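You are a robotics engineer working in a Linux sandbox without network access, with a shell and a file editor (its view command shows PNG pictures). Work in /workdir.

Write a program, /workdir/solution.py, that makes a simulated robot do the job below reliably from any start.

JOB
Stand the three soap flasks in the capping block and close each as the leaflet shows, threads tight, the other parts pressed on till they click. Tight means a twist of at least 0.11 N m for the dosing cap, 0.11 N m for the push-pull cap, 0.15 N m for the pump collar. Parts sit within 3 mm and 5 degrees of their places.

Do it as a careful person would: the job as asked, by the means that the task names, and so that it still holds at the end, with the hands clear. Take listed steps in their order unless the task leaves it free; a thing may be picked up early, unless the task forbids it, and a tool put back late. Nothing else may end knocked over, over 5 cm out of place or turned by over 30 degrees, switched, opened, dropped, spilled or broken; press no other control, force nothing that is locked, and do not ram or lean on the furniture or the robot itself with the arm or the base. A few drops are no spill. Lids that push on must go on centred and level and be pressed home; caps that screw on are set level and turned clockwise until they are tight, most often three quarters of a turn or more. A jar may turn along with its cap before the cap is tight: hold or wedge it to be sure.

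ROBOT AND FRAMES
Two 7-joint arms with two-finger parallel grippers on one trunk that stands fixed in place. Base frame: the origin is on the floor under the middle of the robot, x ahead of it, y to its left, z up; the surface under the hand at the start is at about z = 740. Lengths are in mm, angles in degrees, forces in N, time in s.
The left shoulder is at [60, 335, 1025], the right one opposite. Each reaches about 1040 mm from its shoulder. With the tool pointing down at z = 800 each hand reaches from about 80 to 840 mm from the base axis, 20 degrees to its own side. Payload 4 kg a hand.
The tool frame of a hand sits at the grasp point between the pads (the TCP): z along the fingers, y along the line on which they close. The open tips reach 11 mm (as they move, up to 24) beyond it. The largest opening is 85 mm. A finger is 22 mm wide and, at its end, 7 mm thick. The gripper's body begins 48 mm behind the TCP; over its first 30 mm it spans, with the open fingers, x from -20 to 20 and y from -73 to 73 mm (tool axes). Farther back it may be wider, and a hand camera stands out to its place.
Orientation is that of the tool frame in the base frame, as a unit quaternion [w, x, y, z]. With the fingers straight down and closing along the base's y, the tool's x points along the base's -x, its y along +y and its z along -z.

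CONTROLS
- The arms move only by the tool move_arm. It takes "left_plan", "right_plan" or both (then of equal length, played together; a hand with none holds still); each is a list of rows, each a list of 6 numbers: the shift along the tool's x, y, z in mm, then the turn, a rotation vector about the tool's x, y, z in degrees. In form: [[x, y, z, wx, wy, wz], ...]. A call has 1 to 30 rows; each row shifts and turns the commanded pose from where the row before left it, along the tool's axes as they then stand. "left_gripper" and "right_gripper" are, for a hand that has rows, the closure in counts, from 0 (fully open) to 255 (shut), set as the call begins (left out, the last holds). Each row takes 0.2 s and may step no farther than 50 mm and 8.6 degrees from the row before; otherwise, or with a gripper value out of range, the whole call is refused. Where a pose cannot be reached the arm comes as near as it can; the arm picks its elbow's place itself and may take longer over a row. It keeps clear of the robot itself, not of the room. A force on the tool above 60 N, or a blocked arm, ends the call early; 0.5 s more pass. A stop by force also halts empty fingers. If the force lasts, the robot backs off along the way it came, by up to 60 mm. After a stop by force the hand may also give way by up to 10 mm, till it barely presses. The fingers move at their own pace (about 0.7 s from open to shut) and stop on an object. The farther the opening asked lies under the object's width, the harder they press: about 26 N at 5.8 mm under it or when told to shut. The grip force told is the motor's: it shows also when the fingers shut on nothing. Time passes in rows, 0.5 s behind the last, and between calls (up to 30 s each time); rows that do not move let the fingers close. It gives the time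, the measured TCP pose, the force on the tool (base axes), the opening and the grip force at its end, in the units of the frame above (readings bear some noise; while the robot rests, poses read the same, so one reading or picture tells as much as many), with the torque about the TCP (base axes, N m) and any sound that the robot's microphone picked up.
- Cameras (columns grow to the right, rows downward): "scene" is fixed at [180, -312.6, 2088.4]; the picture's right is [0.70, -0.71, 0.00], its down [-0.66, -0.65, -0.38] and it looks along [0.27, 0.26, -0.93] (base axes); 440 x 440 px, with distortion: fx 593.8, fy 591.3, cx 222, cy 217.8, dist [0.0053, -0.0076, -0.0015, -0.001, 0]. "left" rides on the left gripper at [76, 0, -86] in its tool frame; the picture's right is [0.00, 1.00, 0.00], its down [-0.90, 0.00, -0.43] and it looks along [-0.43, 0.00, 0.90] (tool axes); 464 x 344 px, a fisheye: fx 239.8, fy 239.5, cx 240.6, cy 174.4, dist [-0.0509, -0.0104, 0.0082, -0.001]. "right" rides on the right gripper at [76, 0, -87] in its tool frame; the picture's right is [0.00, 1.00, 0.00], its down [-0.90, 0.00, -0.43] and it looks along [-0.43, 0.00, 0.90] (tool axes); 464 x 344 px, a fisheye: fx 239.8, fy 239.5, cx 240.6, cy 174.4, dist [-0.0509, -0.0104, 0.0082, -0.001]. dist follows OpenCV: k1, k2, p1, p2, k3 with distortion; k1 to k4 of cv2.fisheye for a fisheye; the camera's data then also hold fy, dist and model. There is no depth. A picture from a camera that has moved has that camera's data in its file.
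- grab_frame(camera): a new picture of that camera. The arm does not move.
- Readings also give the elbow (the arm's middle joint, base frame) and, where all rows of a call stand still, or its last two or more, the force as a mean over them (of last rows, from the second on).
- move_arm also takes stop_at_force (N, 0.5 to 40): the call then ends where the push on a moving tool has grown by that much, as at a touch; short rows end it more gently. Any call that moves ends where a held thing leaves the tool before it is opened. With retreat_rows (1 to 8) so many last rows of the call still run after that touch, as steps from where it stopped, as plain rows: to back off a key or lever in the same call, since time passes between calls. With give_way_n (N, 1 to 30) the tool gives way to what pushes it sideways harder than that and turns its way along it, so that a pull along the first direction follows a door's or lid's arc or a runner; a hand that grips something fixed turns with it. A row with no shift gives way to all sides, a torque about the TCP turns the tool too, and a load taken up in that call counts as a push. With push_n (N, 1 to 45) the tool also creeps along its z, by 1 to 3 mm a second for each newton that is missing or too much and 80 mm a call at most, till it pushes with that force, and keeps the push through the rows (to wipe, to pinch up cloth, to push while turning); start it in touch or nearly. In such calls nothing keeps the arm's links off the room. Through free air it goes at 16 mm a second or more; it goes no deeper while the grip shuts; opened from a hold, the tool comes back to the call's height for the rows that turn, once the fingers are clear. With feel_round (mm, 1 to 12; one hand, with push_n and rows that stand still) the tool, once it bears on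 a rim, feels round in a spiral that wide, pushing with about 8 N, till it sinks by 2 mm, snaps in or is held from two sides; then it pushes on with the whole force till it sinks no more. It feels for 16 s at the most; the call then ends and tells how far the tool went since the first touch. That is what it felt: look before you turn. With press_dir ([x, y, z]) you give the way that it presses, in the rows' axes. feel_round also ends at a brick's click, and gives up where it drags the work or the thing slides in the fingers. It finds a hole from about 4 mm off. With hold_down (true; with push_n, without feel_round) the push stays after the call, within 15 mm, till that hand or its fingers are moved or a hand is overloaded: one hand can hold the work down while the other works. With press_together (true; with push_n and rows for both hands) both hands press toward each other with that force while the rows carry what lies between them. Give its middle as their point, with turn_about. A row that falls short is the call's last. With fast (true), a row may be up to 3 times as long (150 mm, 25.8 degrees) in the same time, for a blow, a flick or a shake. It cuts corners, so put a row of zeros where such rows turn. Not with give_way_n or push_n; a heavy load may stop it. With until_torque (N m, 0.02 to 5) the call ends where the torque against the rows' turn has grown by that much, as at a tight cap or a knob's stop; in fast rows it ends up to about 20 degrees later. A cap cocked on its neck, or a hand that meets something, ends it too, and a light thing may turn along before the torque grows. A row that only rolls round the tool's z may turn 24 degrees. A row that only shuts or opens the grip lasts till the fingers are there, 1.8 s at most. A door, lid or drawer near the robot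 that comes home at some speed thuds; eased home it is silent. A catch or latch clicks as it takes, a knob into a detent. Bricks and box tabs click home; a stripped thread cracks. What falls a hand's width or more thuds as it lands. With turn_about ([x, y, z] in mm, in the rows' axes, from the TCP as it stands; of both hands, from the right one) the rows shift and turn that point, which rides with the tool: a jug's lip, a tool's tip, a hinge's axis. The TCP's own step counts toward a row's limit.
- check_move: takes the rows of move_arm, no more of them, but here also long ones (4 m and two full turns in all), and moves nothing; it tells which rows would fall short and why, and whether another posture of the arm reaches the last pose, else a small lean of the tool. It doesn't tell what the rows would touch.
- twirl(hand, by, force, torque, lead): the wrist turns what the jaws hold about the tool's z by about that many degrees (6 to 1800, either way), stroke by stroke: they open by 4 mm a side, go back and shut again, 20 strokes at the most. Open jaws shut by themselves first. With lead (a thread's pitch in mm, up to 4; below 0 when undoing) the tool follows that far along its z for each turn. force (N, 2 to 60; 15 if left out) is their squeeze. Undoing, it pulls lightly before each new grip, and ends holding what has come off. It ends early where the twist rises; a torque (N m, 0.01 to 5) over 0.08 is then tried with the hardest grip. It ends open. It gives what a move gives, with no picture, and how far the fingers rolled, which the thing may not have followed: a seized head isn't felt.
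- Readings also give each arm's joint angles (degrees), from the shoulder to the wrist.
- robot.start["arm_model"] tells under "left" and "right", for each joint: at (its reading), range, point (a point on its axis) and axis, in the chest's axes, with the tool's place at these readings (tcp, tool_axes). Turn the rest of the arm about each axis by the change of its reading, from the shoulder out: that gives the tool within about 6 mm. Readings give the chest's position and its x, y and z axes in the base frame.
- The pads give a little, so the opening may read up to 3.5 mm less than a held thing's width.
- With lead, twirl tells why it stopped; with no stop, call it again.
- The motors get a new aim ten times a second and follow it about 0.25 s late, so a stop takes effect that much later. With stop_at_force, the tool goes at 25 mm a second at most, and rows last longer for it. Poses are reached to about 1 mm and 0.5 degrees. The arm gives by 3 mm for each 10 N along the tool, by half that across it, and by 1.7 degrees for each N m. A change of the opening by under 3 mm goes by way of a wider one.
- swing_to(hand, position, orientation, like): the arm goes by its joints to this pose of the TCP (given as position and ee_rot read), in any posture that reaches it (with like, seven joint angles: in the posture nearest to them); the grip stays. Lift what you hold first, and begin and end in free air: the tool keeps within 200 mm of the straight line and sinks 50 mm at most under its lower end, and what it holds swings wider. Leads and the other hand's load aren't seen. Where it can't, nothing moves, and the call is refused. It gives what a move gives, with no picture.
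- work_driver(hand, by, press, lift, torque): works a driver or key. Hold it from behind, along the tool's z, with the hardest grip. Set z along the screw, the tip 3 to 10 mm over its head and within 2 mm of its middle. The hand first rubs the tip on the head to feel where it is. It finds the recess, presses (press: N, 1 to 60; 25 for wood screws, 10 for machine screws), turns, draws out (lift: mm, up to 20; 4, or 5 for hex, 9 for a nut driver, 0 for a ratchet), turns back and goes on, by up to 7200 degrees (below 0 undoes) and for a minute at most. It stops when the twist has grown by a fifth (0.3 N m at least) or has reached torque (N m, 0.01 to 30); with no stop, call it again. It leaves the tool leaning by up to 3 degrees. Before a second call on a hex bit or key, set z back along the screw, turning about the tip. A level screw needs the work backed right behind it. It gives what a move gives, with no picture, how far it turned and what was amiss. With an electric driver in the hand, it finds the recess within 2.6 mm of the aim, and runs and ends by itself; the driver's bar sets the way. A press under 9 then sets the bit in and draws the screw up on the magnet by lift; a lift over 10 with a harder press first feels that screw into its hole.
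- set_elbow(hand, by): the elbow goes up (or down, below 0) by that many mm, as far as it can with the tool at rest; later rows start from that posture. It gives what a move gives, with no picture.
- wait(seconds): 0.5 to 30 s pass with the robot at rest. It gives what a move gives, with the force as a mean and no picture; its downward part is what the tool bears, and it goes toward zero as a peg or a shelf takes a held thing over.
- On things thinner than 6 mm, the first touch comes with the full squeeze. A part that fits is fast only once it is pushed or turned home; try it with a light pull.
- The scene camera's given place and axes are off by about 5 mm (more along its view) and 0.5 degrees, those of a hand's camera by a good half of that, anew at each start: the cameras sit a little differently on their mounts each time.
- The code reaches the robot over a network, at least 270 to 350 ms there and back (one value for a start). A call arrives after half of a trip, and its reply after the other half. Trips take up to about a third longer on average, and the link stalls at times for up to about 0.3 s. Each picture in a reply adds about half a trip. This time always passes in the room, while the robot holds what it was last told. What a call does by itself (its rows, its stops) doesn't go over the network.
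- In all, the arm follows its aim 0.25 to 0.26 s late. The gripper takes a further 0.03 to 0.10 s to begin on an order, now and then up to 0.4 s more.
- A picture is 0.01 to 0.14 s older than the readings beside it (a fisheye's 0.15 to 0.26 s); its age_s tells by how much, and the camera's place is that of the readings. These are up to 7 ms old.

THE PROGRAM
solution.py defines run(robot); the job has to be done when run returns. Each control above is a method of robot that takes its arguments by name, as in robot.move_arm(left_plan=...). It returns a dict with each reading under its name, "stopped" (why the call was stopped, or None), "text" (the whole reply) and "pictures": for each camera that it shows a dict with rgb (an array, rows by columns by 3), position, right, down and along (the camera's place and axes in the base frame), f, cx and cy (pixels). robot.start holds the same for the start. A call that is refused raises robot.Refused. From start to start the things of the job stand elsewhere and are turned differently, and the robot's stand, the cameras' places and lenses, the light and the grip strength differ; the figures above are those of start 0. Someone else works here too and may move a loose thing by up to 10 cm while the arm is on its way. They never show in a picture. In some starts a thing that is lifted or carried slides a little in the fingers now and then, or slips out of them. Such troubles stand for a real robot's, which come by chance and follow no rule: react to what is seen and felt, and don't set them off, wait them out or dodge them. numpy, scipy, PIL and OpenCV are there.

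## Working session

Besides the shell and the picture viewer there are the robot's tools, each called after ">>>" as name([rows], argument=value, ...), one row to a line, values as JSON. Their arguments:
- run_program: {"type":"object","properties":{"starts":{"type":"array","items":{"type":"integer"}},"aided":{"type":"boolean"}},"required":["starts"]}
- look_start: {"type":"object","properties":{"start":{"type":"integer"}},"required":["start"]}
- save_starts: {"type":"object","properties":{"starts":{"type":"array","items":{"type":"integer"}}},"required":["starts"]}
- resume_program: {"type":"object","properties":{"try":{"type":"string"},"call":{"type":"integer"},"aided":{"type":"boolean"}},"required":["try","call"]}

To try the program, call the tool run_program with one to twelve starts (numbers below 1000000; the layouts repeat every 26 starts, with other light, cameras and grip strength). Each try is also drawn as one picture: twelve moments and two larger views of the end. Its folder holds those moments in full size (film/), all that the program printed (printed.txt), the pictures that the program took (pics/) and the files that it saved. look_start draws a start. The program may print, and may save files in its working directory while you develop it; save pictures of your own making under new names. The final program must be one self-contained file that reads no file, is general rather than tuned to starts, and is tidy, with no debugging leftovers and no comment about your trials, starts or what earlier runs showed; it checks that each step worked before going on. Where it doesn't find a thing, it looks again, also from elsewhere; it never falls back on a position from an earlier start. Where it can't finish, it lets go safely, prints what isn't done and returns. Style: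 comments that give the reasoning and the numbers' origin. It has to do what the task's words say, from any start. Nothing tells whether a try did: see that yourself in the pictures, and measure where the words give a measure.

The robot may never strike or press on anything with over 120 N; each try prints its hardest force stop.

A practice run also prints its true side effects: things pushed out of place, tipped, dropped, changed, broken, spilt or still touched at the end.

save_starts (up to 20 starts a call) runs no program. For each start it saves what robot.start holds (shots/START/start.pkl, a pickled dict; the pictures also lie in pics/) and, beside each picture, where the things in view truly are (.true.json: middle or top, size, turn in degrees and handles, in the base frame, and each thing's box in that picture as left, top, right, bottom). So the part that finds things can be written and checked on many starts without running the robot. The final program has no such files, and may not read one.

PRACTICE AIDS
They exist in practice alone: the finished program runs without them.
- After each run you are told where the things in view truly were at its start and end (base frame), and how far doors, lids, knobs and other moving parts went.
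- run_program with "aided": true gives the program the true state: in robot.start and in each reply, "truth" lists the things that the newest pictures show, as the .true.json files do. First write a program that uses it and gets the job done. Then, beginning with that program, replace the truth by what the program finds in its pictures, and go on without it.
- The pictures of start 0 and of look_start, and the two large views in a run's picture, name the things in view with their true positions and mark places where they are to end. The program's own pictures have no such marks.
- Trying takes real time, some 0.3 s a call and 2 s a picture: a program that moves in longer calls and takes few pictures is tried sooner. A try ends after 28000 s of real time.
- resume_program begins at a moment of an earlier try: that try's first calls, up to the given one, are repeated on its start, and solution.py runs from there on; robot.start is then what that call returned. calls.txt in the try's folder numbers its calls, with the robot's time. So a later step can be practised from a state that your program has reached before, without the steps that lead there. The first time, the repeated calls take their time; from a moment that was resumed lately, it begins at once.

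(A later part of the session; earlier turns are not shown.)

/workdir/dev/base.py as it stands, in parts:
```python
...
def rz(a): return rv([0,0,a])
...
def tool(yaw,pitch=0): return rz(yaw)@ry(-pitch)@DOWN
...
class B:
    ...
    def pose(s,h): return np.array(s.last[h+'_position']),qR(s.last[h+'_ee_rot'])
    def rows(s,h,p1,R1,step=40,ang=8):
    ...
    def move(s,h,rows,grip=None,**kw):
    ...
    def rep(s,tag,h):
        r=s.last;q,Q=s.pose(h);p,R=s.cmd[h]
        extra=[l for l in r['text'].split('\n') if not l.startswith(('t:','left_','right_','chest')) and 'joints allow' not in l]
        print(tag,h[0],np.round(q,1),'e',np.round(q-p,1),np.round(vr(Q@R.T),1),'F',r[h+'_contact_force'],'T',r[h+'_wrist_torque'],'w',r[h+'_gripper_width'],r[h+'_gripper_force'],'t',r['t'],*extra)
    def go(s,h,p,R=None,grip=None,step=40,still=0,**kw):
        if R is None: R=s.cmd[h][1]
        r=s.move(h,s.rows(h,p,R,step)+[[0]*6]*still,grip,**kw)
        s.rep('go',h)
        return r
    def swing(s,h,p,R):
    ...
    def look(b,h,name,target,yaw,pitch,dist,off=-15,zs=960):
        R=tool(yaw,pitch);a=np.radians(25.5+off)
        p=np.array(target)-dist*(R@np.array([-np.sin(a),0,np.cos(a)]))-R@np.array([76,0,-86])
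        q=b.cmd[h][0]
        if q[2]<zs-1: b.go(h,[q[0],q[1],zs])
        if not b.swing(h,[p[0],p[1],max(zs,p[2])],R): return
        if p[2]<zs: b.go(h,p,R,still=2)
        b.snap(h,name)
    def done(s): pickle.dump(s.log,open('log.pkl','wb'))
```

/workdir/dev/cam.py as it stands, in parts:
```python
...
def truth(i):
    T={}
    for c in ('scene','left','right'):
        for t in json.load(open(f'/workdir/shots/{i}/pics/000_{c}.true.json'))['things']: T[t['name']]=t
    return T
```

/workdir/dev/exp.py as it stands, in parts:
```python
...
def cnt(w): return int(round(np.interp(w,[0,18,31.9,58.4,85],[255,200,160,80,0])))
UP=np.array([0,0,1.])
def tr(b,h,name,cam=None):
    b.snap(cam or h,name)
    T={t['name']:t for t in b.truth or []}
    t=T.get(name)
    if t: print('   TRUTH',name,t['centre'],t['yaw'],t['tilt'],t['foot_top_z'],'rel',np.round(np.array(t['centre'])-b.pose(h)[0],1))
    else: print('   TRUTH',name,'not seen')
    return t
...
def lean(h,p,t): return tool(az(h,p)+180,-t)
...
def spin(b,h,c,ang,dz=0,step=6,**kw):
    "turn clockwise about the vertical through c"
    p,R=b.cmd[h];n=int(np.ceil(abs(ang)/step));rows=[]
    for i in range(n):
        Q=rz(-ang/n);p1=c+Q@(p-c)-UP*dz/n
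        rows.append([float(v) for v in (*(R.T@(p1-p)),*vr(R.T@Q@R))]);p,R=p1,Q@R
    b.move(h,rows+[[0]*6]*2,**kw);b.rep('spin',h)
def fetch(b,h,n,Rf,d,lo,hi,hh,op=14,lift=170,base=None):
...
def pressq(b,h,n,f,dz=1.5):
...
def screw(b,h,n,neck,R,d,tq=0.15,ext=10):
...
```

```bash
cd /workdir && cat dev/base.py && cat dev/exp.py && cat dev/pl.sh && ls runs
```

```text
import numpy as np, cv2, pickle, time
from scipy.spatial.transform import Rotation as Rot
from scipy.optimize import least_squares
def qR(q): return Rot.from_quat([q[1],q[2],q[3],q[0]]).as_matrix()
def Rq(R):
    x,y,z,w=Rot.from_matrix(R).as_quat(); return [float(w),float(x),float(y),float(z)]
DOWN=np.diag([-1.,1,-1])
def rv(w): return cv2.Rodrigues(np.radians(np.array(w,float)))[0]
def rz(a): return rv([0,0,a])
def ry(a): return rv([0,a,0])
def rx(a): return rv([a,0,0])
def vr(R): return Rot.from_matrix(R).as_rotvec(degrees=True)
def tool(yaw,pitch=0): return rz(yaw)@ry(-pitch)@DOWN
def wrap(a): return (np.asarray(a)+180)%360-180
def zyz(R):
    a=np.degrees([np.arctan2(R[1,2],R[0,2]),np.arccos(np.clip(R[2,2],-1,1)),np.arctan2(R[2,1],-R[2,0])])
    return [a,wrap(a*[1,-1,1]+[180,0,180])]
class Kin:
    def __init__(s,start,h):
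        m=start.get('arm_model',MODEL)[h]; s.at=np.array(m['at']); s.rng=np.array(m['range'])
        c=np.array(start['chest position']); s.sg=1 if h=='left' else -1
        s.pt=np.array(m['point'])+c; s.ax=np.array(m['axis']); s.ax/=np.linalg.norm(s.ax,axis=1)[:,None]
        s.tcp=np.array(m['tcp'])+c; s.R=np.array(m['tool_axes']).T
        s.S=np.r_[s.pt[0][:2],s.pt[1][2]]
    def fk(s,q):
        R=np.eye(3);t=np.zeros(3);P=[];A=[]
        for i in range(7):
            P.append(R@s.pt[i]+t);A.append(R@s.ax[i])
            Q=rv(s.ax[i]*(q[i]-s.at[i]))
            t=t+R@(s.pt[i]-Q@s.pt[i]);R=R@Q
        return R@s.tcp+t,R@s.R,np.array(P),np.array(A)
    def refine(s,q,p,R):
        for _ in range(5):
            a,Q,P,A=s.fk(q)
            J=np.vstack([np.cross(A,a-P).T,300*A.T])
            e=np.r_[p-a,300*np.radians(vr(R@Q.T))]
            q=q+np.degrees(J.T@np.linalg.solve(J@J.T+4*np.eye(6),e))
        return q,np.linalg.norm(e)
    def postures(s,p,R,swivels):
        L1,L2,L3=420.8,314.4,309.7
        d=p-L3*R[:,2]-s.S;D=np.linalg.norm(d);u=d/D
        if D>L1+L2-6: return []
        q4=np.degrees(np.arccos((D*D-L1*L1-L2*L2)/(2*L1*L2)));be=np.arccos((D*D+L1*L1-L2*L2)/(2*D*L1))
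        up=np.array([0,0,1.])-u[2]*u;up/=np.linalg.norm(up);side=-s.sg*np.cross(up,u)
        out=[]
        for ph in swivels:
            n=np.cos(np.radians(ph))*up+np.sin(np.radians(ph))*side
            a=np.cos(be)*u+np.sin(be)*n;y=np.cross(n,u)
            Rs=np.c_[np.cross(y,a),y,a]
            for A in zyz(Rs):
                for W in zyz((Rs@ry(q4)).T@R@rz(180)):
                    q=np.array([-s.sg*A[0],A[1],s.sg*A[2],q4,s.sg*W[0],W[1],s.sg*W[2]])
                    if np.all(q>s.rng[:,0]+4) and np.all(q<s.rng[:,1]-4): out.append((ph,q))
        return out
    def best(s,p,R,q0):
        c=[(abs(ph-10)+0.1*np.abs(q-q0)[:6].sum()+100*(abs(q[4])>100)+100*(abs(q[2])>110),q) for ph,q in s.postures(p,R,range(-10,50,10)) if s.sg>0 or s.fk(q)[2][3][1]>-410]
        if not c: return None
        return s.refine(min(c,key=lambda c:c[0])[1],p,R)[0]
class B:
    def __init__(s,robot):
        s.r=robot; s.last=robot.start; s.n=0; s.log=[]; s.mv=[]
        s.cmd={h:s.pose(h) for h in('left','right')}
        s.kin={h:Kin(robot.start,h) for h in('left','right')}
        for c,p in robot.start.get('pictures',{}).items(): s.log.append(('start',c,p,{k:v for k,v in s.last.items() if k not in('pictures',)},robot.start.get('truth')))
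    def pose(s,h): return np.array(s.last[h+'_position']),qR(s.last[h+'_ee_rot'])
    def rows(s,h,p1,R1,step=40,ang=8):
        p0,R0=s.cmd[h]
        p1=np.array(p1,float)
        w=vr(R0.T@R1)
        n=int(max(1,np.ceil(np.linalg.norm(p1-p0)/step),np.ceil(np.linalg.norm(w)/ang)))
        out=[];R=R0
        for i in range(n):
            out.append([float(v) for v in (*(R.T@(p1-p0)/n),*(w/n))])
            R=R@rv(w/n)
        return out
    def move(s,h,rows,grip=None,**kw):
        for i in range(0,len(rows),30):
            a={h+'_plan':rows[i:i+30]}
            if grip is not None: a[h+'_gripper']=int(grip)
            s.last=s.r.move_arm(**a,**kw)
            p,R=s.cmd[h]
            for r in rows[i:i+30]: p,R=p+R@np.array(r[:3]),R@rv(r[3:])
            s.cmd[h]=p,R
            if s.last['stopped']:
                print('STOP',s.last['stopped']); s.cmd[h]=s.pose(h); break
            if 'push_n' in kw: s.cmd[h]=s.pose(h)
        return s.last
    def rep(s,tag,h):
        r=s.last;q,Q=s.pose(h);p,R=s.cmd[h]
        extra=[l for l in r['text'].split('\n') if not l.startswith(('t:','left_','right_','chest')) and 'joints allow' not in l]
        print(tag,h[0],np.round(q,1),'e',np.round(q-p,1),np.round(vr(Q@R.T),1),'F',r[h+'_contact_force'],'T',r[h+'_wrist_torque'],'w',r[h+'_gripper_width'],r[h+'_gripper_force'],'t',r['t'],*extra)
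    def go(s,h,p,R=None,grip=None,step=40,still=0,**kw):
        if R is None: R=s.cmd[h][1]
        r=s.move(h,s.rows(h,p,R,step)+[[0]*6]*still,grip,**kw)
        s.rep('go',h)
        return r
    def swing(s,h,p,R):
        q0=np.array(s.last[h+'_joint angles']);p=np.array(p,float)
        q=s.kin[h].best(p,R,q0)
        if q is None: print('no ik',p); return False
        try: s.last=s.r.swing_to(hand=h,position=[float(v) for v in p],orientation=Rq(R),like=[float(v) for v in q])
        except s.r.Refused as e: print('refused',p,e); return False
        s.cmd[h]=p,R
        s.rep('swing',h)
        dq=np.array(s.last[h+'_joint angles'])-q
        if np.abs(dq).max()>3: print('   posture differs',np.round(q),np.round(dq))
        return True
    def snap(s,cam,name):
        r=s.r.grab_frame(camera=cam)
        p=r['pictures'][cam]
        s.log.append((name,cam,p,{k:v for k,v in s.last.items() if k not in('pictures',)},r.get('truth')))
        s.truth=r.get('truth')
        return p
    def look(b,h,name,target,yaw,pitch,dist,off=-15,zs=960):
        R=tool(yaw,pitch);a=np.radians(25.5+off)
        p=np.array(target)-dist*(R@np.array([-np.sin(a),0,np.cos(a)]))-R@np.array([76,0,-86])
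        q=b.cmd[h][0]
        if q[2]<zs-1: b.go(h,[q[0],q[1],zs])
        if not b.swing(h,[p[0],p[1],max(zs,p[2])],R): return
        if p[2]<zs: b.go(h,p,R,still=2)
        b.snap(h,name)
    def done(s): pickle.dump(s.log,open('log.pkl','wb'))
def ext(w): return float(np.interp(w,[0,18,32,45,58,72,85],[24,24,23.3,22,19.7,16.2,11]))
def cnt(w): return int(round(np.interp(w,[0,18,31.9,58.4,85],[255,200,160,80,0])))
UP=np.array([0,0,1.])
def tr(b,h,name,cam=None):
    b.snap(cam or h,name)
    T={t['name']:t for t in b.truth or []}
    t=T.get(name)
    if t: print('   TRUTH',name,t['centre'],t['yaw'],t['tilt'],t['foot_top_z'],'rel',np.round(np.array(t['centre'])-b.pose(h)[0],1))
    else: print('   TRUTH',name,'not seen')
    return t
def grasp_off(R,d,lo,hi):
    "TCP relative to the base of an upright part"
    z=R[:,2];s=np.hypot(z[0],z[1]);tip=lo+11*s
    mid=(max(lo+5*s,lo)+hi)/2
    k=max(mid-tip,0)/-z[2]
    return UP*(tip-k*z[2])+z*(k-ext(d))
def pick(b,h,base,R,d,lo,hi,name,op=14,zs=930):
    off=grasp_off(R,d,lo,hi);p=np.array(base,float)+off
    b.swing(h,[p[0],p[1],max(zs,p[2]+40)],R)
    b.go(h,p+UP*25,grip=cnt(d+op))
    b.swing(h,p,R)
    b.move(h,[[0]*6]*2,255); b.rep('shut',h)
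    return off
def az(h,p): return np.degrees(np.arctan2(p[1]-(330 if h=='left' else -330),p[0]-60))
def lean(h,p,t): return tool(az(h,p)+180,-t)
def press(b,h,n,f,dz=1.5):
    for i in range(n):
        p,R=b.cmd[h]
        b.go(h,p-UP*dz,still=2)
        if b.last[h+'_contact_force'][2]>f or 'click' in b.last['text']: break
def spin(b,h,c,ang,dz=0,step=6,**kw):
    "turn clockwise about the vertical through c"
    p,R=b.cmd[h];n=int(np.ceil(abs(ang)/step));rows=[]
    for i in range(n):
        Q=rz(-ang/n);p1=c+Q@(p-c)-UP*dz/n
        rows.append([float(v) for v in (*(R.T@(p1-p)),*vr(R.T@Q@R))]);p,R=p1,Q@R
    b.move(h,rows+[[0]*6]*2,**kw);b.rep('spin',h)
def fetch(b,h,n,Rf,d,lo,hi,hh,op=14,lift=170,base=None):
    for k in range(4):
        t=None if (base is not None and k==0) else tr(b,h,n)
        if t is not None:
            if t['tilt']>5: raise SystemExit('fell')
            base=np.array(t['centre'])-UP*hh/2
            if n=='pump head': base=base-rz(t['yaw'])@np.array([0,-9.5,0])
        R=Rf(t)
        off=pick(b,h,base,R,d,lo,hi,n,op=op,zs=960)
        b.go(h,b.cmd[h][0]+UP*lift,step=25)
        if b.last[h+'_gripper_width']>5: return R,off
    raise SystemExit('lost')
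def pressq(b,h,n,f,dz=1.5):
    out=[]
    for i in range(n):
        p,R=b.cmd[h]
        r=b.move(h,b.rows(h,p-UP*dz,R)+[[0]*6]*2)
        snd=[l for l in r['text'].split('\n') if not l.startswith(('t:','left_','right_','chest')) and 'joints allow' not in l]
        out.append(f"{r[h+'_position'][2]}:{r[h+'_contact_force'][2]}"+(str(snd) if snd else ''))
        if r[h+'_contact_force'][2]>f: break
    print('press',*out); b.rep('  end',h)
def screw(b,h,n,neck,R,d,tq=0.15,ext=10):
    p0=b.cmd[h][0]
    for i in range(14):
        spin(b,h,neck,80,dz=80/360*4,until_torque=tq)
        st=b.last['stopped']
        if st or i%3==0: tr(b,h,n)
        if st: break
        b.move(h,[[0]*6]*2,cnt(d+12))
        p0=p0-UP*80/360*4
        b.move(h,b.rows(h,p0,R)+[[0]*6]*2)
        b.move(h,[[0]*6]*2,255)
        if b.last[h+'_gripper_width']<5: raise SystemExit('lost')
    for i in range(ext):
        spin(b,h,neck,3,step=1)
        if b.last[h+'_wrist_torque'][2]>0.5: break
    tr(b,h,n)
cat $(ls -d /workdir/runs/*|tail -1)/printed.txt | grep -v ^STOP | cut -c1-430 | sed 's/\] \[[^]]*\] F/] F/; s/; the commanded pose.*//'
003_start1
004_start3
005_start3
006_start3
007_start7
008_start7
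009_start0
010_start0
011_start0
012_start0
```

```bash
cd /workdir && cat dev/cam.py dev/show.py && tail -40 solution.py
```

```text
import numpy as np, cv2, pickle, json
def project(p,X):
    X=np.asarray(X,float); d=X-p['position']
    x=d@p['right'];y=d@p['down'];z=d@p['along']
    k=p['dist']
    if p['model']=='fisheye':
        r=np.hypot(x,y)+1e-9; th=np.arctan2(r,z); t2=th*th
        s=th*(1+t2*(k[0]+t2*(k[1]+t2*(k[2]+t2*k[3]))))/r
        u,v=x*s,y*s
    else:
        z=np.maximum(z,1e-3);a,b=x/z,y/z;r2=a*a+b*b
        s=1+r2*(k[0]+r2*(k[1]+r2*k[4]))
        u=a*s+2*k[2]*a*b+k[3]*(r2+2*a*a);v=b*s+k[2]*(r2+2*b*b)+2*k[3]*a*b
    return np.stack([p['cx']+p['f']*u,p['cy']+p['fy']*v],-1)
def ray(p,uv):
    uv=np.asarray(uv,float);u=(uv[...,0]-p['cx'])/p['f'];v=(uv[...,1]-p['cy'])/p['fy'];k=p['dist']
    if p['model']=='fisheye':
        rd=np.hypot(u,v)+1e-12;th=rd.copy()
        for _ in range(12):
            t2=th*th;th=rd/(1+t2*(k[0]+t2*(k[1]+t2*(k[2]+t2*k[3]))))
        s=np.sin(th)/rd;x,y,z=u*s,v*s,np.cos(th)
    else:
        a,b=u.copy(),v.copy()
        for _ in range(8):
            r2=a*a+b*b;s=1+r2*(k[0]+r2*(k[1]+r2*k[4]))
            a,b=(u-2*k[2]*a*b-k[3]*(r2+2*a*a))/s,(v-k[2]*(r2+2*b*b)-2*k[3]*a*b)/s
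        n=np.sqrt(a*a+b*b+1);x,y,z=a/n,b/n,1/n
    return x[...,None]*p['right']+y[...,None]*p['down']+z[...,None]*p['along']
def onz(p,uv,z):
    d=ray(p,uv);return p['position']+d*((z-p['position'][2])/d[...,2])[...,None]
def ortho(p,x0,x1,y0,y1,z,s):
    xs=np.arange(x1,x0,-s);ys=np.arange(y1,y0,-s)
    X,Y=np.meshgrid(xs,ys,indexing='ij')
    uv=project(p,np.stack([X,Y,np.full_like(X,z,float)],-1)).astype('f4')
    return cv2.remap(p['rgb'],uv[...,0],uv[...,1],cv2.INTER_CUBIC)
def start(i): return pickle.load(open(f'/workdir/shots/{i}/start.pkl','rb'))
def truth(i):
    T={}
    for c in ('scene','left','right'):
        for t in json.load(open(f'/workdir/shots/{i}/pics/000_{c}.true.json'))['things']: T[t['name']]=t
    return T
import sys,pickle,cv2,numpy as np,fnmatch
sys.path.insert(0,'/workdir/dev')
from cam import *
def grid(ims,n):
    h=max(i.shape[0] for i in ims);w=max(i.shape[1] for i in ims)
    ims=[np.pad(i,((0,h-i.shape[0]),(0,w-i.shape[1]),(0,0))) for i in ims]
    while len(ims)%n: ims.append(ims[0]*0)
    return np.vstack([np.hstack(ims[i:i+n]) for i in range(0,len(ims),n)])
def save(ims,n,f='a'): cv2.imwrite(f'/workdir/dev/{f}.png',grid(ims,n)[...,::-1])
def virtual(p,c,half,s):
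    "pinhole view toward c, upright, s mm per px at c"
    c=np.array(c,float);d=c-p['position'];d/=np.linalg.norm(d)
    r=np.cross(d,[0,0,1.]);r/=np.linalg.norm(r);dn=np.cross(d,r)
    g=np.arange(-half,half+1e-6,s);U,V=np.meshgrid(g,g)
    uv=project(p,c+U[...,None]*r+V[...,None]*dn).astype('f4')
    return cv2.remap(p['rgb'],uv[...,0],uv[...,1],cv2.INTER_CUBIC)
def label(im,t):
    im=np.ascontiguousarray(im);cv2.putText(im,str(t),(3,14),0,0.45,(255,255,0),1);return im
def plane(p,o,eu,ev,u0,u1,v0,v1,s,step=10):
    U,V=np.meshgrid(np.arange(u0,u1,s),np.arange(v1,v0,-s))
    uv=project(p,np.array(o,float)+U[...,None]*np.array(eu,float)+V[...,None]*np.array(ev,float)).astype('f4')
    im=cv2.remap(p['rgb'],uv[...,0],uv[...,1],cv2.INTER_CUBIC)
    im=(255*(im/255.)**0.7).astype('u1')
    ov=im.copy()
    for u in range(int(np.ceil(u0/step))*step,int(u1),step):
        cv2.line(ov,(int(round((u-u0)/s)),0),(int(round((u-u0)/s)),9999),(255,0,0) if u else (0,0,255),1); cv2.putText(im,str(u),(int((u-u0)/s)+1,im.shape[0]-3),0,0.3,(0,0,255),1)
    for v in range(int(np.ceil(v0/step))*step,int(v1),step):
        cv2.line(ov,(0,int(round((v1-v)/s))),(9999,int(round((v1-v)/s))),(255,0,0) if v else (0,0,255),1); cv2.putText(im,str(v),(1,int((v1-v)/s)-1),0,0.3,(0,0,255),1)
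    return cv2.addWeighted(im,0.7,ov,0.3,0)
        spin(b,h,neck,3,step=1)
        if b.last[h+'_wrist_torque'][2]>0.5: break
    tr(b,h,n)
def run(robot):
  b=B(robot)
  try:
    h='left'
    n='laundry soap flask';y=184
    R,off=fetch(b,h,n,lambda t:tool(180+(t['yaw'] if t else -8)),34,58,83,120,24,130,base=np.array([617,311,740.]))
    b.go(h,np.array([610,y,870])+off,tool(90))
    b.swing(h,np.array([610,y,780])+off,tool(90))
    b.go(h,np.array([610,y,735])+off,step=3,stop_at_force=5)
    if b.pose(h)[0][2]>832 or b.last['left_gripper_width']<5: return
    b.move(h,[[0]*6]*2,cnt(56))
    b.go(h,b.cmd[h][0]+UP*130)
    t=tr(b,'left',n)
    neck=np.array(t['centre'])+UP*60
    for j,(y,p) in enumerate([(90,0),(180,0),(20,30)]): b.look(h,f'necks{j}',[610,100,860],y,p,170)
    b.swing('left',[420,400,1050],tool(150))
    h='right'
    n='pouring insert'
    R,off=fetch(b,h,n,lambda t:lean(h,neck,25),15.5,11.5,27,27,base=np.array([708,84,740.]))
    b.swing(h,neck+UP*15+off,R); b.swing(h,neck+UP*1+off,R)
    tr(b,h,n)
    pressq(b,h,18,40)
    tr(b,h,n)
    b.move(h,[[0]*6]*2,cnt(30)); b.go(h,b.cmd[h][0]+UP*50)
    t=tr(b,h,n)
    if t['centre'][2]<860: return
    n='dosing cap'
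    R,off=fetch(b,h,n,lambda t:lean(h,[800,-216],25),36,16,40,40,base=np.array([800,-216,740.]))
    R0=lean(h,neck,25);off=(R0@R.T)@off
    R=rz(40)@R0;off=rz(40)@off
    b.swing(h,neck+UP*35+off,R); b.swing(h,neck+UP*1+off,R)
    pressq(b,h,14,4,1.5)
    tr(b,h,n)
    screw(b,h,n,neck,R,36)
    b.move(h,[[0]*6]*2,cnt(48)); b.go(h,b.cmd[h][0]+UP*50)
  except SystemExit as e: print(e)
  finally: b.done()
```

```bash
cd /workdir && cat > dev/run1.py <<'EOF'
def T(b,n,cams=('scene','left','right')):
    for c in cams:
        t=tr(b,'left' if 'flask' in n else 'right',n,c)
        if t: return t
def run(robot):
  b=B(robot)
  try:
    h='left'
    n='laundry soap flask';y=184
    t=T(b,n)
    R,off=fetch(b,h,n,lambda u:tool(180+(u or t)['yaw']),34,58,83,120,24,130,base=np.array(t['centre'])-UP*60)
    b.go(h,np.array([610,y,870])+off,tool(90))
    b.swing(h,np.array([610,y,790])+off,tool(90))
    t=T(b,n,('left','scene'))
    d=np.array([610,y,0])-np.array(t['centre']);d[2]=0
    b.swing(h,np.array([610,y,780])+off+d,tool(90))
    t=T(b,n,('left','scene'))
    b.go(h,np.array([610,y,735])+off+d,step=3,stop_at_force=5)
    if b.pose(h)[0][2]>832 or b.last['left_gripper_width']<5: return
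    b.move(h,[[0]*6]*2,cnt(56))
    b.go(h,b.cmd[h][0]+UP*130)
    t=tr(b,'left',n)
    neck=np.array(t['centre'])+UP*60
    for j,(y,p) in enumerate([(90,0),(180,0),(20,30)]): b.look(h,f'necks{j}',[610,100,860],y,p,170)
    b.swing('left',[420,400,1050],tool(150))
    h='right'
    n='pouring insert'
    R,off=fetch(b,h,n,lambda t:lean(h,neck,25),15.5,11.5,27,27,base=np.array([708,84,740.]))
    b.swing(h,neck+UP*15+off,R); b.swing(h,neck+UP*1+off,R)
    tr(b,h,n)
    pressq(b,h,18,40)
    tr(b,h,n)
    b.move(h,[[0]*6]*2,cnt(30)); b.go(h,b.cmd[h][0]+UP*50)
    t=tr(b,h,n)
    if t['centre'][2]<860: return
    n='dosing cap'
    R,off=fetch(b,h,n,lambda t:lean(h,[800,-216],25),36,16,40,40,base=np.array([800,-216,740.]))
    R0=lean(h,neck,25);off=(R0@R.T)@off
    R=rz(40)@R0;off=rz(40)@off
    b.swing(h,neck+UP*35+off,R); b.swing(h,neck+UP*1+off,R)
    pressq(b,h,14,4,1.5)
    tr(b,h,n)
    screw(b,h,n,neck,R,36)
    b.move(h,[[0]*6]*2,cnt(48)); b.go(h,b.cmd[h][0]+UP*50)
  except SystemExit as e: print(e)
  finally: b.done()
EOF
cat dev/model.py dev/base.py dev/exp.py dev/run1.py > solution.py; python -c "
import sys;sys.path.insert(0,'dev')
from cam import *
for k,t in truth(0).items(): print(k,t['centre'],t.get('yaw'))"
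```

```text
laundry soap flask [619.0, 311.0, 800.0] -8.0
dish soap flask [510.0, 414.0, 800.0] -93.0
hand soap flask [706.0, 233.0, 800.0] -177.0
pump body [701.0, -259.0, 811.0] -90.0
pouring insert [708.0, 84.0, 753.0] -89.0
dosing cap [800.0, -216.0, 760.0] 60.0
push-pull cap [363.0, -44.0, 758.0] -80.0
push-pull nozzle [457.0, 15.0, 749.0] -148.0
dust cover [471.0, 100.0, 754.0] -159.0
pump collar [591.0, -338.0, 749.0] 144.0
pump head [559.0, -267.0, 762.0] -105.0
closure board [633.0, -197.0, 789.0] -90.0
```

>>> resume_program(try="009_start0", call=86, aided=true)

```text
start 0: the program ran to its end; ended at 168 s after 12 calls; force stops 0; side effects: cl laundry is still touched; picture: runs/013_start0/film.png
truly, at the start (base frame, mm): laundry soap flask middle [619.0, 311.0, 800.0], turned -8.0 degrees; dish soap flask middle [510.0, 414.0, 800.0], turned -93.0 degrees; hand soap flask middle [706.0, 233.0, 800.0], turned -177.0 degrees; pump body middle [701.0, -259.0, 811.0], turned -90.0 degrees; pouring insert middle [708.0, 84.0, 753.0], turned -89.0 degrees; dosing cap middle [800.0, -216.0, 760.0], turned 60.0 degrees; push-pull cap middle [363.0, -44.0, 758.0], turned -80.0 degrees; push-pull nozzle middle [457.0, 15.0, 749.0], turned -148.0 degrees; dust cover middle [471.0, 100.0, 754.0], turned -159.0 degrees; pump collar middle [591.0, -338.0, 749.0], turned 144.0 degrees; pump head middle [559.0, -267.0, 762.0], turned -105.0 degrees; closure board middle [633.0, -197.0, 789.0], turned -90.0 degrees
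truly, at the end (base frame, mm): laundry soap flask middle [610.0, 185.0, 808.0], turned -90.0 degrees; dish soap flask middle [609.0, 100.0, 808.0], turned -90.0 degrees; hand soap flask middle [611.0, 16.0, 808.0], turned 90.0 degrees; pump body middle [701.0, -259.0, 811.0], turned -90.0 degrees; pouring insert middle [708.0, 84.0, 753.0], turned -89.0 degrees; dosing cap middle [800.0, -216.0, 760.0], turned 60.0 degrees; push-pull cap middle [363.0, -44.0, 758.0], turned -80.0 degrees; push-pull nozzle middle [457.0, 15.0, 749.0], turned -148.0 degrees; dust cover middle [471.0, 100.0, 754.0], turned -159.0 degrees; pump collar middle [591.0, -338.0, 749.0], turned 144.0 degrees; pump head middle [559.0, -267.0, 762.0], turned -105.0 degrees; closure leaflet middle [870.0, 46.0, 873.0], turned -92.0 degrees; closure board middle [633.0, -197.0, 789.0], turned -90.0 degrees
   TRUTH laundry soap flask [622.0, 309.0, 800.0] -8.0 0 [740.0, 860.0] rel [ 202.1  -91.5 -250.2]
swing l [622.4 309.  960. ] e [0.4 0.  0. ] [-0.1  0.1 -0.1] F [0.2, -0.4, -0.9] T [-0.01, 0.0, 0.02] w 56.5 0.1 t 152.1
go l [620.4 309.1 843.2] e [-1.6  0.1 -2.9] [-0.1  0.  -0.1] F [0.7, -0.2, 1.1] T [0.04, 0.01, -0.02] w 58.7 0.1 t 153.4
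swing l [621.6 308.6 821.1] e [-0.4 -0.4  0. ] [-0.1  0.  -0.1] F [0.6, 0.0, 0.1] T [0.02, -0.01, 0.01] w 58.7 0.0 t 154.6
shut l [621.7 308.8 821.3] e [-0.3 -0.2  0.2] [-0.1  0.  -0.1] F [-0.2, 0.4, 0.4] T [0.01, 0.0, -0.03] w 34.3 26.5 t 156.2
go l [622.2 308.8 951.5] e [ 0.2 -0.2  0.4] [ 0.   0.  -0.1] F [0.3, 0.5, -1.7] T [-0.03, -0.01, -0.01] w 34.3 26.1 t 158.3
go l [608.9 183.1 950. ] e [-1.1 -0.9 -1.1] [ 0.2 -0.   0.2] F [-0.3, -0.1, -1.3] T [0.03, 0.02, 0.03] w 34.3 26.1 t 161.3
swing l [610.2 183.9 871.2] e [ 0.2 -0.1  0.1] [ 0.   0.2 -0.3] F [0.2, 0.7, -0.9] T [0.01, 0.01, 0.02] w 34.3 26.1 t 163.1
   TRUTH laundry soap flask [610.0, 183.0, 845.0] -90.0 0 [785.0, 905.0] rel [ -0.2  -0.9 -26.2]
swing l [610.2 185.1 860.7] e [ 0.2  0.1 -0.4] [ 0.   0.3 -0.2] F [-0.4, 0.5, -1.8] T [0.02, 0.02, -0.03] w 34.3 25.2 t 164.7
   TRUTH laundry soap flask [610.0, 184.0, 835.0] -90.0 0 [775.0, 895.0] rel [ -0.2  -1.1 -25.7]
STOP stopped in row 12 (left hand): the force on the tool changed by as much as was asked; the commanded pose now lies on the row's line, as far along as the tool got
go l [609.4 185.5 834.1] e [0. 0. 0.] [0. 0. 0.] F [-0.1, -0.4, -2.4] T [0.0, 0.0, 0.0] w 34.3 25.6 t 168.2 stopped in row 12 (left hand): the force on the tool changed by as much as was asked; the commanded pose now lies on the row's line, as far along as the tool got
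```

```bash
cd /workdir && sed -i 's/>832 or/>845 or/' dev/run1.py && cat dev/model.py dev/base.py dev/exp.py dev/run1.py > solution.py; sed -i 's/def rep(s,tag,h):/def rep(s,tag,h):\n        if tag in QUIET and not s.last["stopped"]: return/; s/^class B:/QUIET=("swing","go")\nclass B:/' dev/base.py; sed -i "s/,\*extra)/,*[e[:90] for e in extra])/; s/print('STOP',s.last\['stopped'\]); //" dev/base.py;  cat dev/model.py dev/base.py dev/exp.py dev/run1.py > solution.py; python -c "import solution"
```

```text
(no output)
```

>>> resume_program(try="009_start0", call=86, aided=true)

```text
start 0: the program ran to its end; ended at 344 s after 109 calls; force stops 0; side effects: none; picture: runs/014_start0/film.png
truly, at the start (base frame, mm): laundry soap flask middle [619.0, 311.0, 800.0], turned -8.0 degrees; dish soap flask middle [510.0, 414.0, 800.0], turned -93.0 degrees; hand soap flask middle [706.0, 233.0, 800.0], turned -177.0 degrees; pump body middle [701.0, -259.0, 811.0], turned -90.0 degrees; pouring insert middle [708.0, 84.0, 753.0], turned -89.0 degrees; dosing cap middle [800.0, -216.0, 760.0], turned 60.0 degrees; push-pull cap middle [363.0, -44.0, 758.0], turned -80.0 degrees; push-pull nozzle middle [457.0, 15.0, 749.0], turned -148.0 degrees; dust cover middle [471.0, 100.0, 754.0], turned -159.0 degrees; pump collar middle [591.0, -338.0, 749.0], turned 144.0 degrees; pump head middle [559.0, -267.0, 762.0], turned -105.0 degrees; closure board middle [633.0, -197.0, 789.0], turned -90.0 degrees
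truly, at the end (base frame, mm): laundry soap flask middle [610.0, 185.0, 808.0], turned -95.0 degrees; dish soap flask middle [609.0, 100.0, 808.0], turned -90.0 degrees; hand soap flask middle [611.0, 16.0, 808.0], turned 90.0 degrees; pump body middle [701.0, -259.0, 811.0], turned -90.0 degrees; pouring insert middle [610.0, 185.0, 873.0], turned -111.0 degrees; dosing cap middle [610.0, 185.0, 874.0], turned -51.0 degrees; push-pull cap middle [363.0, -44.0, 758.0], turned -80.0 degrees; push-pull nozzle middle [457.0, 15.0, 749.0], turned -148.0 degrees; dust cover middle [471.0, 100.0, 754.0], turned -159.0 degrees; pump collar middle [591.0, -338.0, 749.0], turned 144.0 degrees; pump head middle [559.0, -267.0, 762.0], turned -105.0 degrees; closure leaflet middle [870.0, 46.0, 873.0], turned -92.0 degrees; closure board middle [633.0, -197.0, 789.0], turned -90.0 degrees
-1.1 -0.1] F [-2.1, -1.4, 18.1] T [0.09, -0.1, -0.04] w 15.7 25.6 t 236.2
   TRUTH pouring insert [612.0, 186.0, 873.0] -105.0 1 [859.0, 886.0] rel [  5.4   4.8 -23.2]
   TRUTH pouring insert [610.0, 186.0, 873.0] -105.0 0 [859.0, 886.0] rel [  3.9   6.6 -55.4]
shut r [ 794.1 -216.5  781.3] e [-0.2  0.4 -0.1] [ 0.2  0.1 -0. ] F [1.0, 0.6, 0.0] T [0.01, 0.04, 0.02] w 35.6 25.7 t 247.3
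press 909.0:-0.1 907.3:0.0 905.1:-0.4 904.4:-0.3 902.2:0.2 901.2:0.7 901.2:3.1 901.1:3.8 901.0:6.4
  end r [609.5 179.4 901. ] e [0.2 0.1 4.1] [0.2 0.2 0.1] F [-0.1, -0.6, 6.4] T [-0.04, 0.07, -0.03] w 35.6 25.8 t 266.9
   TRUTH dosing cap [610.0, 186.0, 880.0] 135.0 0 [860.0, 900.0] rel [  0.5   6.6 -21. ]
spin r [604.2 185.3 900.1] e [-0.1  0.6  4.1] [ 0.2 -0.3  0.2] F [-0.9, -1.3, 6.4] T [-0.08, 0.02, 0.06] w 35.6 25.7 t 271.3
   TRUTH dosing cap [610.0, 186.0, 879.0] 55.0 0 [859.0, 899.0] rel [  5.8   0.7 -21.1]
spin r [603.8 184.7 894.7] e [-0.5  0.  -0.4] [ 0.  -0.3 -0.1] F [1.2, -0.9, 2.4] T [-0.14, -0.15, 0.0] w 35.2 25.5 t 282.2
spin r [604.6 186.  893.4] e [ 0.3  1.3 -0.8] [-0.3 -0.1 -0. ] F [0.8, -2.2, 1.5] T [-0.22, -0.13, 0.04] w 35.2 25.4 t 292.4
spin r [604.4 185.5 892.4] e [ 0.1  0.8 -0.9] [-0.1 -0.1 -0.2] F [1.6, -1.9, 0.5] T [-0.17, -0.15, -0.03] w 34.6 25.7 t 302.6
   TRUTH dosing cap [608.0, 186.0, 876.0] 175.0 1 [856.0, 897.0] rel [  3.6   0.5 -16.4]
spin r [604.4 185.5 891.2] e [ 0.1  0.8 -1.3] [-0.2 -0.3 -0.2] F [1.2, -2.3, 3.6] T [-0.18, -0.08, 0.0] w 35.6 25.7 t 313.5
spin r [604.1 185.8 889.2] e [-0.2  1.1 -2.4] [ 0.   0.  -0.1] F [1.7, -2.6, 2.1] T [-0.16, -0.12, -0.02] w 35.2 25.5 t 323.7
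spin r [605.8 184.5 889.2] e [0. 0. 0.] [0. 0. 0.] F [0.4, 0.1, 1.1] T [0.04, -0.01, -0.01] w 35.1 25.6 t 333.1 stopped in row 11 (right hand): the torque grew by the amount asked; the commanded pose is
   TRUTH dosing cap [609.0, 186.0, 874.0] -43.0 1 [854.0, 894.0] rel [  3.2   1.5 -15.2]
spin r [605.7 184.4 889.2] e [-0.1 -0.3  0. ] [-0.1 -0.   0.3] F [1.9, -2.0, -0.2] T [-0.06, -0.01, 0.17] w 35.1 25.7 t 335.3
spin r [605.6 185.3 889.4] e [-0.2  0.4  0.2] [-0.3 -0.   0.3] F [1.7, -2.2, 0.8] T [-0.25, -0.05, 0.18] w 35.1 25.6 t 337.2
spin r [605.9 186.  889.4] e [0.1 0.8 0.2] [-0.5  0.2  0.6] F [0.3, -1.0, 0.3] T [-0.12, 0.04, 0.29] w 35.1 25.5 t 339.0
spin r [606.1 185.1 889.4] e [ 0.3 -0.3  0.2] [-0.2 -0.2  1.2] F [2.7, 0.2, 0.4] T [-0.13, -0.15, 0.53] w 35.1 25.9 t 340.8
   TRUTH dosing cap [610.0, 186.0, 874.0] -52.0 0 [854.0, 894.0] rel [  3.9   0.9 -15.4]
```

```bash
cd /workdir && head -22 runs/014_start0/printed.txt | cut -c1-700; tail -32 runs/014_start0/calls.txt | cut -c1-150 | head -12
```

```text
   TRUTH laundry soap flask [622.0, 309.0, 800.0] -8.0 0 [740.0, 860.0] rel [ 202.1  -91.5 -250.2]
shut l [621.9 309.4 821. ] e [-0.1  0.4 -0.1] [-0.  -0.1  0.1] F [0.8, 0.2, -0.7] T [-0.03, 0.0, 0.0] w 34.1 25.6 t 156.2
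   TRUTH laundry soap flask [610.0, 184.0, 850.0] -90.0 0 [790.0, 910.0] rel [  0.1   0.  -21.3]
   TRUTH laundry soap flask [610.0, 184.0, 840.0] -90.0 0 [780.0, 900.0] rel [  0.   -0.1 -21.2]
go l [609.6 184.5 829.3] e [0. 0. 0.] [0. 0. 0.] F [-0.4, 0.0, -0.2] T [-0.02, 0.01, -0.02] w 34.1 26.0 t 168.5 stopped in row 13 (left hand): the force on the tool changed by as much as was asked; the 
   TRUTH laundry soap flask [610.0, 185.0, 808.0] -90.0 0 [748.0, 868.0] rel [   2.5    1.4 -152.8]
   posture differs [25. 41. 14. 63. -9. 77. 78.] [-1. -0. -3. -0.  2.  0. -1.]
   posture differs [ 46.  32.  17.  89.  21.  44. 114.] [-2. -0. -4. -0.  3.  1. -3.]
shut r [702.1  78.6 777.9] e [ 0.1  0.2 -0. ] [-0.1  0.1  0. ] F [0.1, -0.1, 0.3] T [-0.02, 0.01, -0.03] w 15.9 25.9 t 205.5
   TRUTH pouring insert [609.0, 185.0, 883.0] -108.0 1 [869.0, 897.0] rel [  5.    5.3 -23.7]
press 904.9:0.1 903.2:-0.5 902.1:0.3 901.0:0.2 899.8:0.6 898.0:-0.2 896.9:1.6['heard: snap'] 896.8:3.2 896.8:5.0 896.7:5.2 896.9:8.8 896.8:10.1 896.8:10.1 896.5:13.2 896.5:13.8 896.4:15.2 896.3:17.1 896.2:18.1
  end r [606.6 181.2 896.2] e [ 2.6  1.8 16.3] [ 1.  -1.1 -0.1] F [-2.1, -1.4, 18.1] T [0.09, -0.1, -0.04] w 15.7 25.6 t 236.2
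   TRUTH pouring insert [612.0, 186.0, 873.0] -105.0 1 [859.0, 886.0] rel [  5.4   4.8 -23.2]
   TRUTH pouring insert [610.0, 186.0, 873.0] -105.0 0 [859.0, 886.0] rel [  3.9   6.6 -55.4]
shut r [ 794.1 -216.5  781.3] e [-0.2  0.4 -0.1] [ 0.2  0.1 -0. ] F [1.0, 0.6, 0.0] T [0.01, 0.04, 0.02] w 35.6 25.7 t 247.3
press 909.0:-0.1 907.3:0.0 905.1:-0.4 904.4:-0.3 902.2:0.2 901.2:0.7 901.2:3.1 901.1:3.8 901.0:6.4
  end r [609.5 179.4 901. ] e [0.2 0.1 4.1] [0.2 0.2 0.1] F [-0.1, -0.6, 6.4] T [-0.04, 0.07, -0.03] w 35.6 25.8 t 266.9
   TRUTH dosing cap [610.0, 186.0, 880.0] 135.0 0 [860.0, 900.0] rel [  0.5   6.6 -21. ]
spin r [604.2 185.3 900.1] e [-0.1  0.6  4.1] [ 0.2 -0.3  0.2] F [-0.9, -1.3, 6.4] T [-0.08, 0.02, 0.06] w 35.6 25.7 t 271.3
   TRUTH dosing cap [610.0, 186.0, 879.0] 55.0 0 [859.0, 899.0] rel [  5.8   0.7 -21.1]
spin r [603.8 184.7 894.7] e [-0.5  0.  -0.4] [ 0.  -0.3 -0.1] F [1.2, -0.9, 2.4] T [-0.14, -0.15, 0.0] w 35.2 25.5 t 282.2
spin r [604.6 186.  893.4] e [ 0.3  1.3 -0.8] [-0.3 -0.1 -0. ] F [0.8, -2.2, 1.5] T [-0.22, -0.13, 0.04] w 35.2 25.4 t 292.4
164 276.8 s move_arm
165 278.2 s move_arm
166 282.2 s move_arm
167 283.6 s move_arm
168 287.0 s move_arm
169 288.4 s move_arm
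170 292.4 s move_arm
171 293.8 s move_arm
172 297.2 s move_arm
173 298.6 s move_arm
174 302.6 s move_arm
175 302.9 s grab_frame
```

```bash
cd /workdir && tail -2 runs/014_start0/calls.txt && cat > dev/run2.py <<'EOF'
def screwv(b,h,n,neck,R,d,tq=0.15,stroke=200):
    p0=b.cmd[h][0]
    for i in range(6):
        spin(b,h,neck,stroke,dz=stroke/360*4,step=8,until_torque=tq)
        st=b.last['stopped']
        tr(b,h,n)
        if st: break
        b.move(h,[[0]*6]*1,cnt(d+12))
        p0=p0-UP*stroke/360*4
        b.swing(h,p0,R)
        b.move(h,[[0]*6]*1,255)
        if b.last[h+'_gripper_width']<5: raise SystemExit('lost')
    for i in range(8):
        spin(b,h,neck,3,step=1)
        if b.last[h+'_wrist_torque'][2]>0.3: break
    tr(b,h,n)
def pressn(b,h,n,f,dz=1.5):
    out=[]
    for i in range(n):
        p,R=b.cmd[h]
        r=b.move(h,b.rows(h,p-UP*dz,R)+[[0]*6]*2)
        snd=[l for l in r['text'].split('\n') if l.startswith('heard')]
        out.append(f"{r[h+'_position'][2]}:{r[h+'_contact_force'][2]}"+(str(snd) if snd else ''))
        if snd: print([k for k in r if not k.startswith(('left','right'))])
        if r[h+'_contact_force'][2]>f: break
    print('press',*out); b.rep('  end',h)
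def run(robot):
  b=B(robot)
  try:
    h='right'
    neck=np.array([609.5,100,868.])
    n='push-pull cap'
    R,off=fetch(b,h,n,lambda t:tool(-90),30.5,5,17,36,base=np.array([363,-44,740.]))
    R=tool(-60)
    b.swing(h,neck+UP*45+off,R); b.swing(h,neck+UP*1+off,R)
    pressn(b,h,14,3,1.5)
    tr(b,h,n)
    screwv(b,h,n,neck,R,30.5)
    b.move(h,[[0]*6]*1,cnt(44)); b.go(h,b.cmd[h][0]+UP*60)
    t=tr(b,h,n); neck[:2]=t['centre'][:2]
    for n,base,d,lo,hh,z0 in [('push-pull nozzle',[457,15,740],18,6,18,890),('dust cover',[471,100,740],28,12,29,897)]:
        R,off=fetch(b,h,n,lambda t:tool(-150),d,lo,hh,hh,base=np.array(base,float),lift=190)
        P=np.r_[neck[:2],z0]
        b.swing(h,P+UP*15+off,R); b.swing(h,P+UP*1+off,R)
        tr(b,h,n)
        pressn(b,h,36,22,1.5)
        tr(b,h,n)
        b.move(h,[[0]*6]*1,cnt(d+14)); b.go(h,b.cmd[h][0]+UP*60)
        tr(b,h,n)
  except SystemExit as e: print(e)
  finally: b.done()
EOF
cat dev/model.py dev/base.py dev/exp.py dev/run2.py > solution.py
```

```text
194 342.6 s move_arm
195 343.9 s move_arm
```

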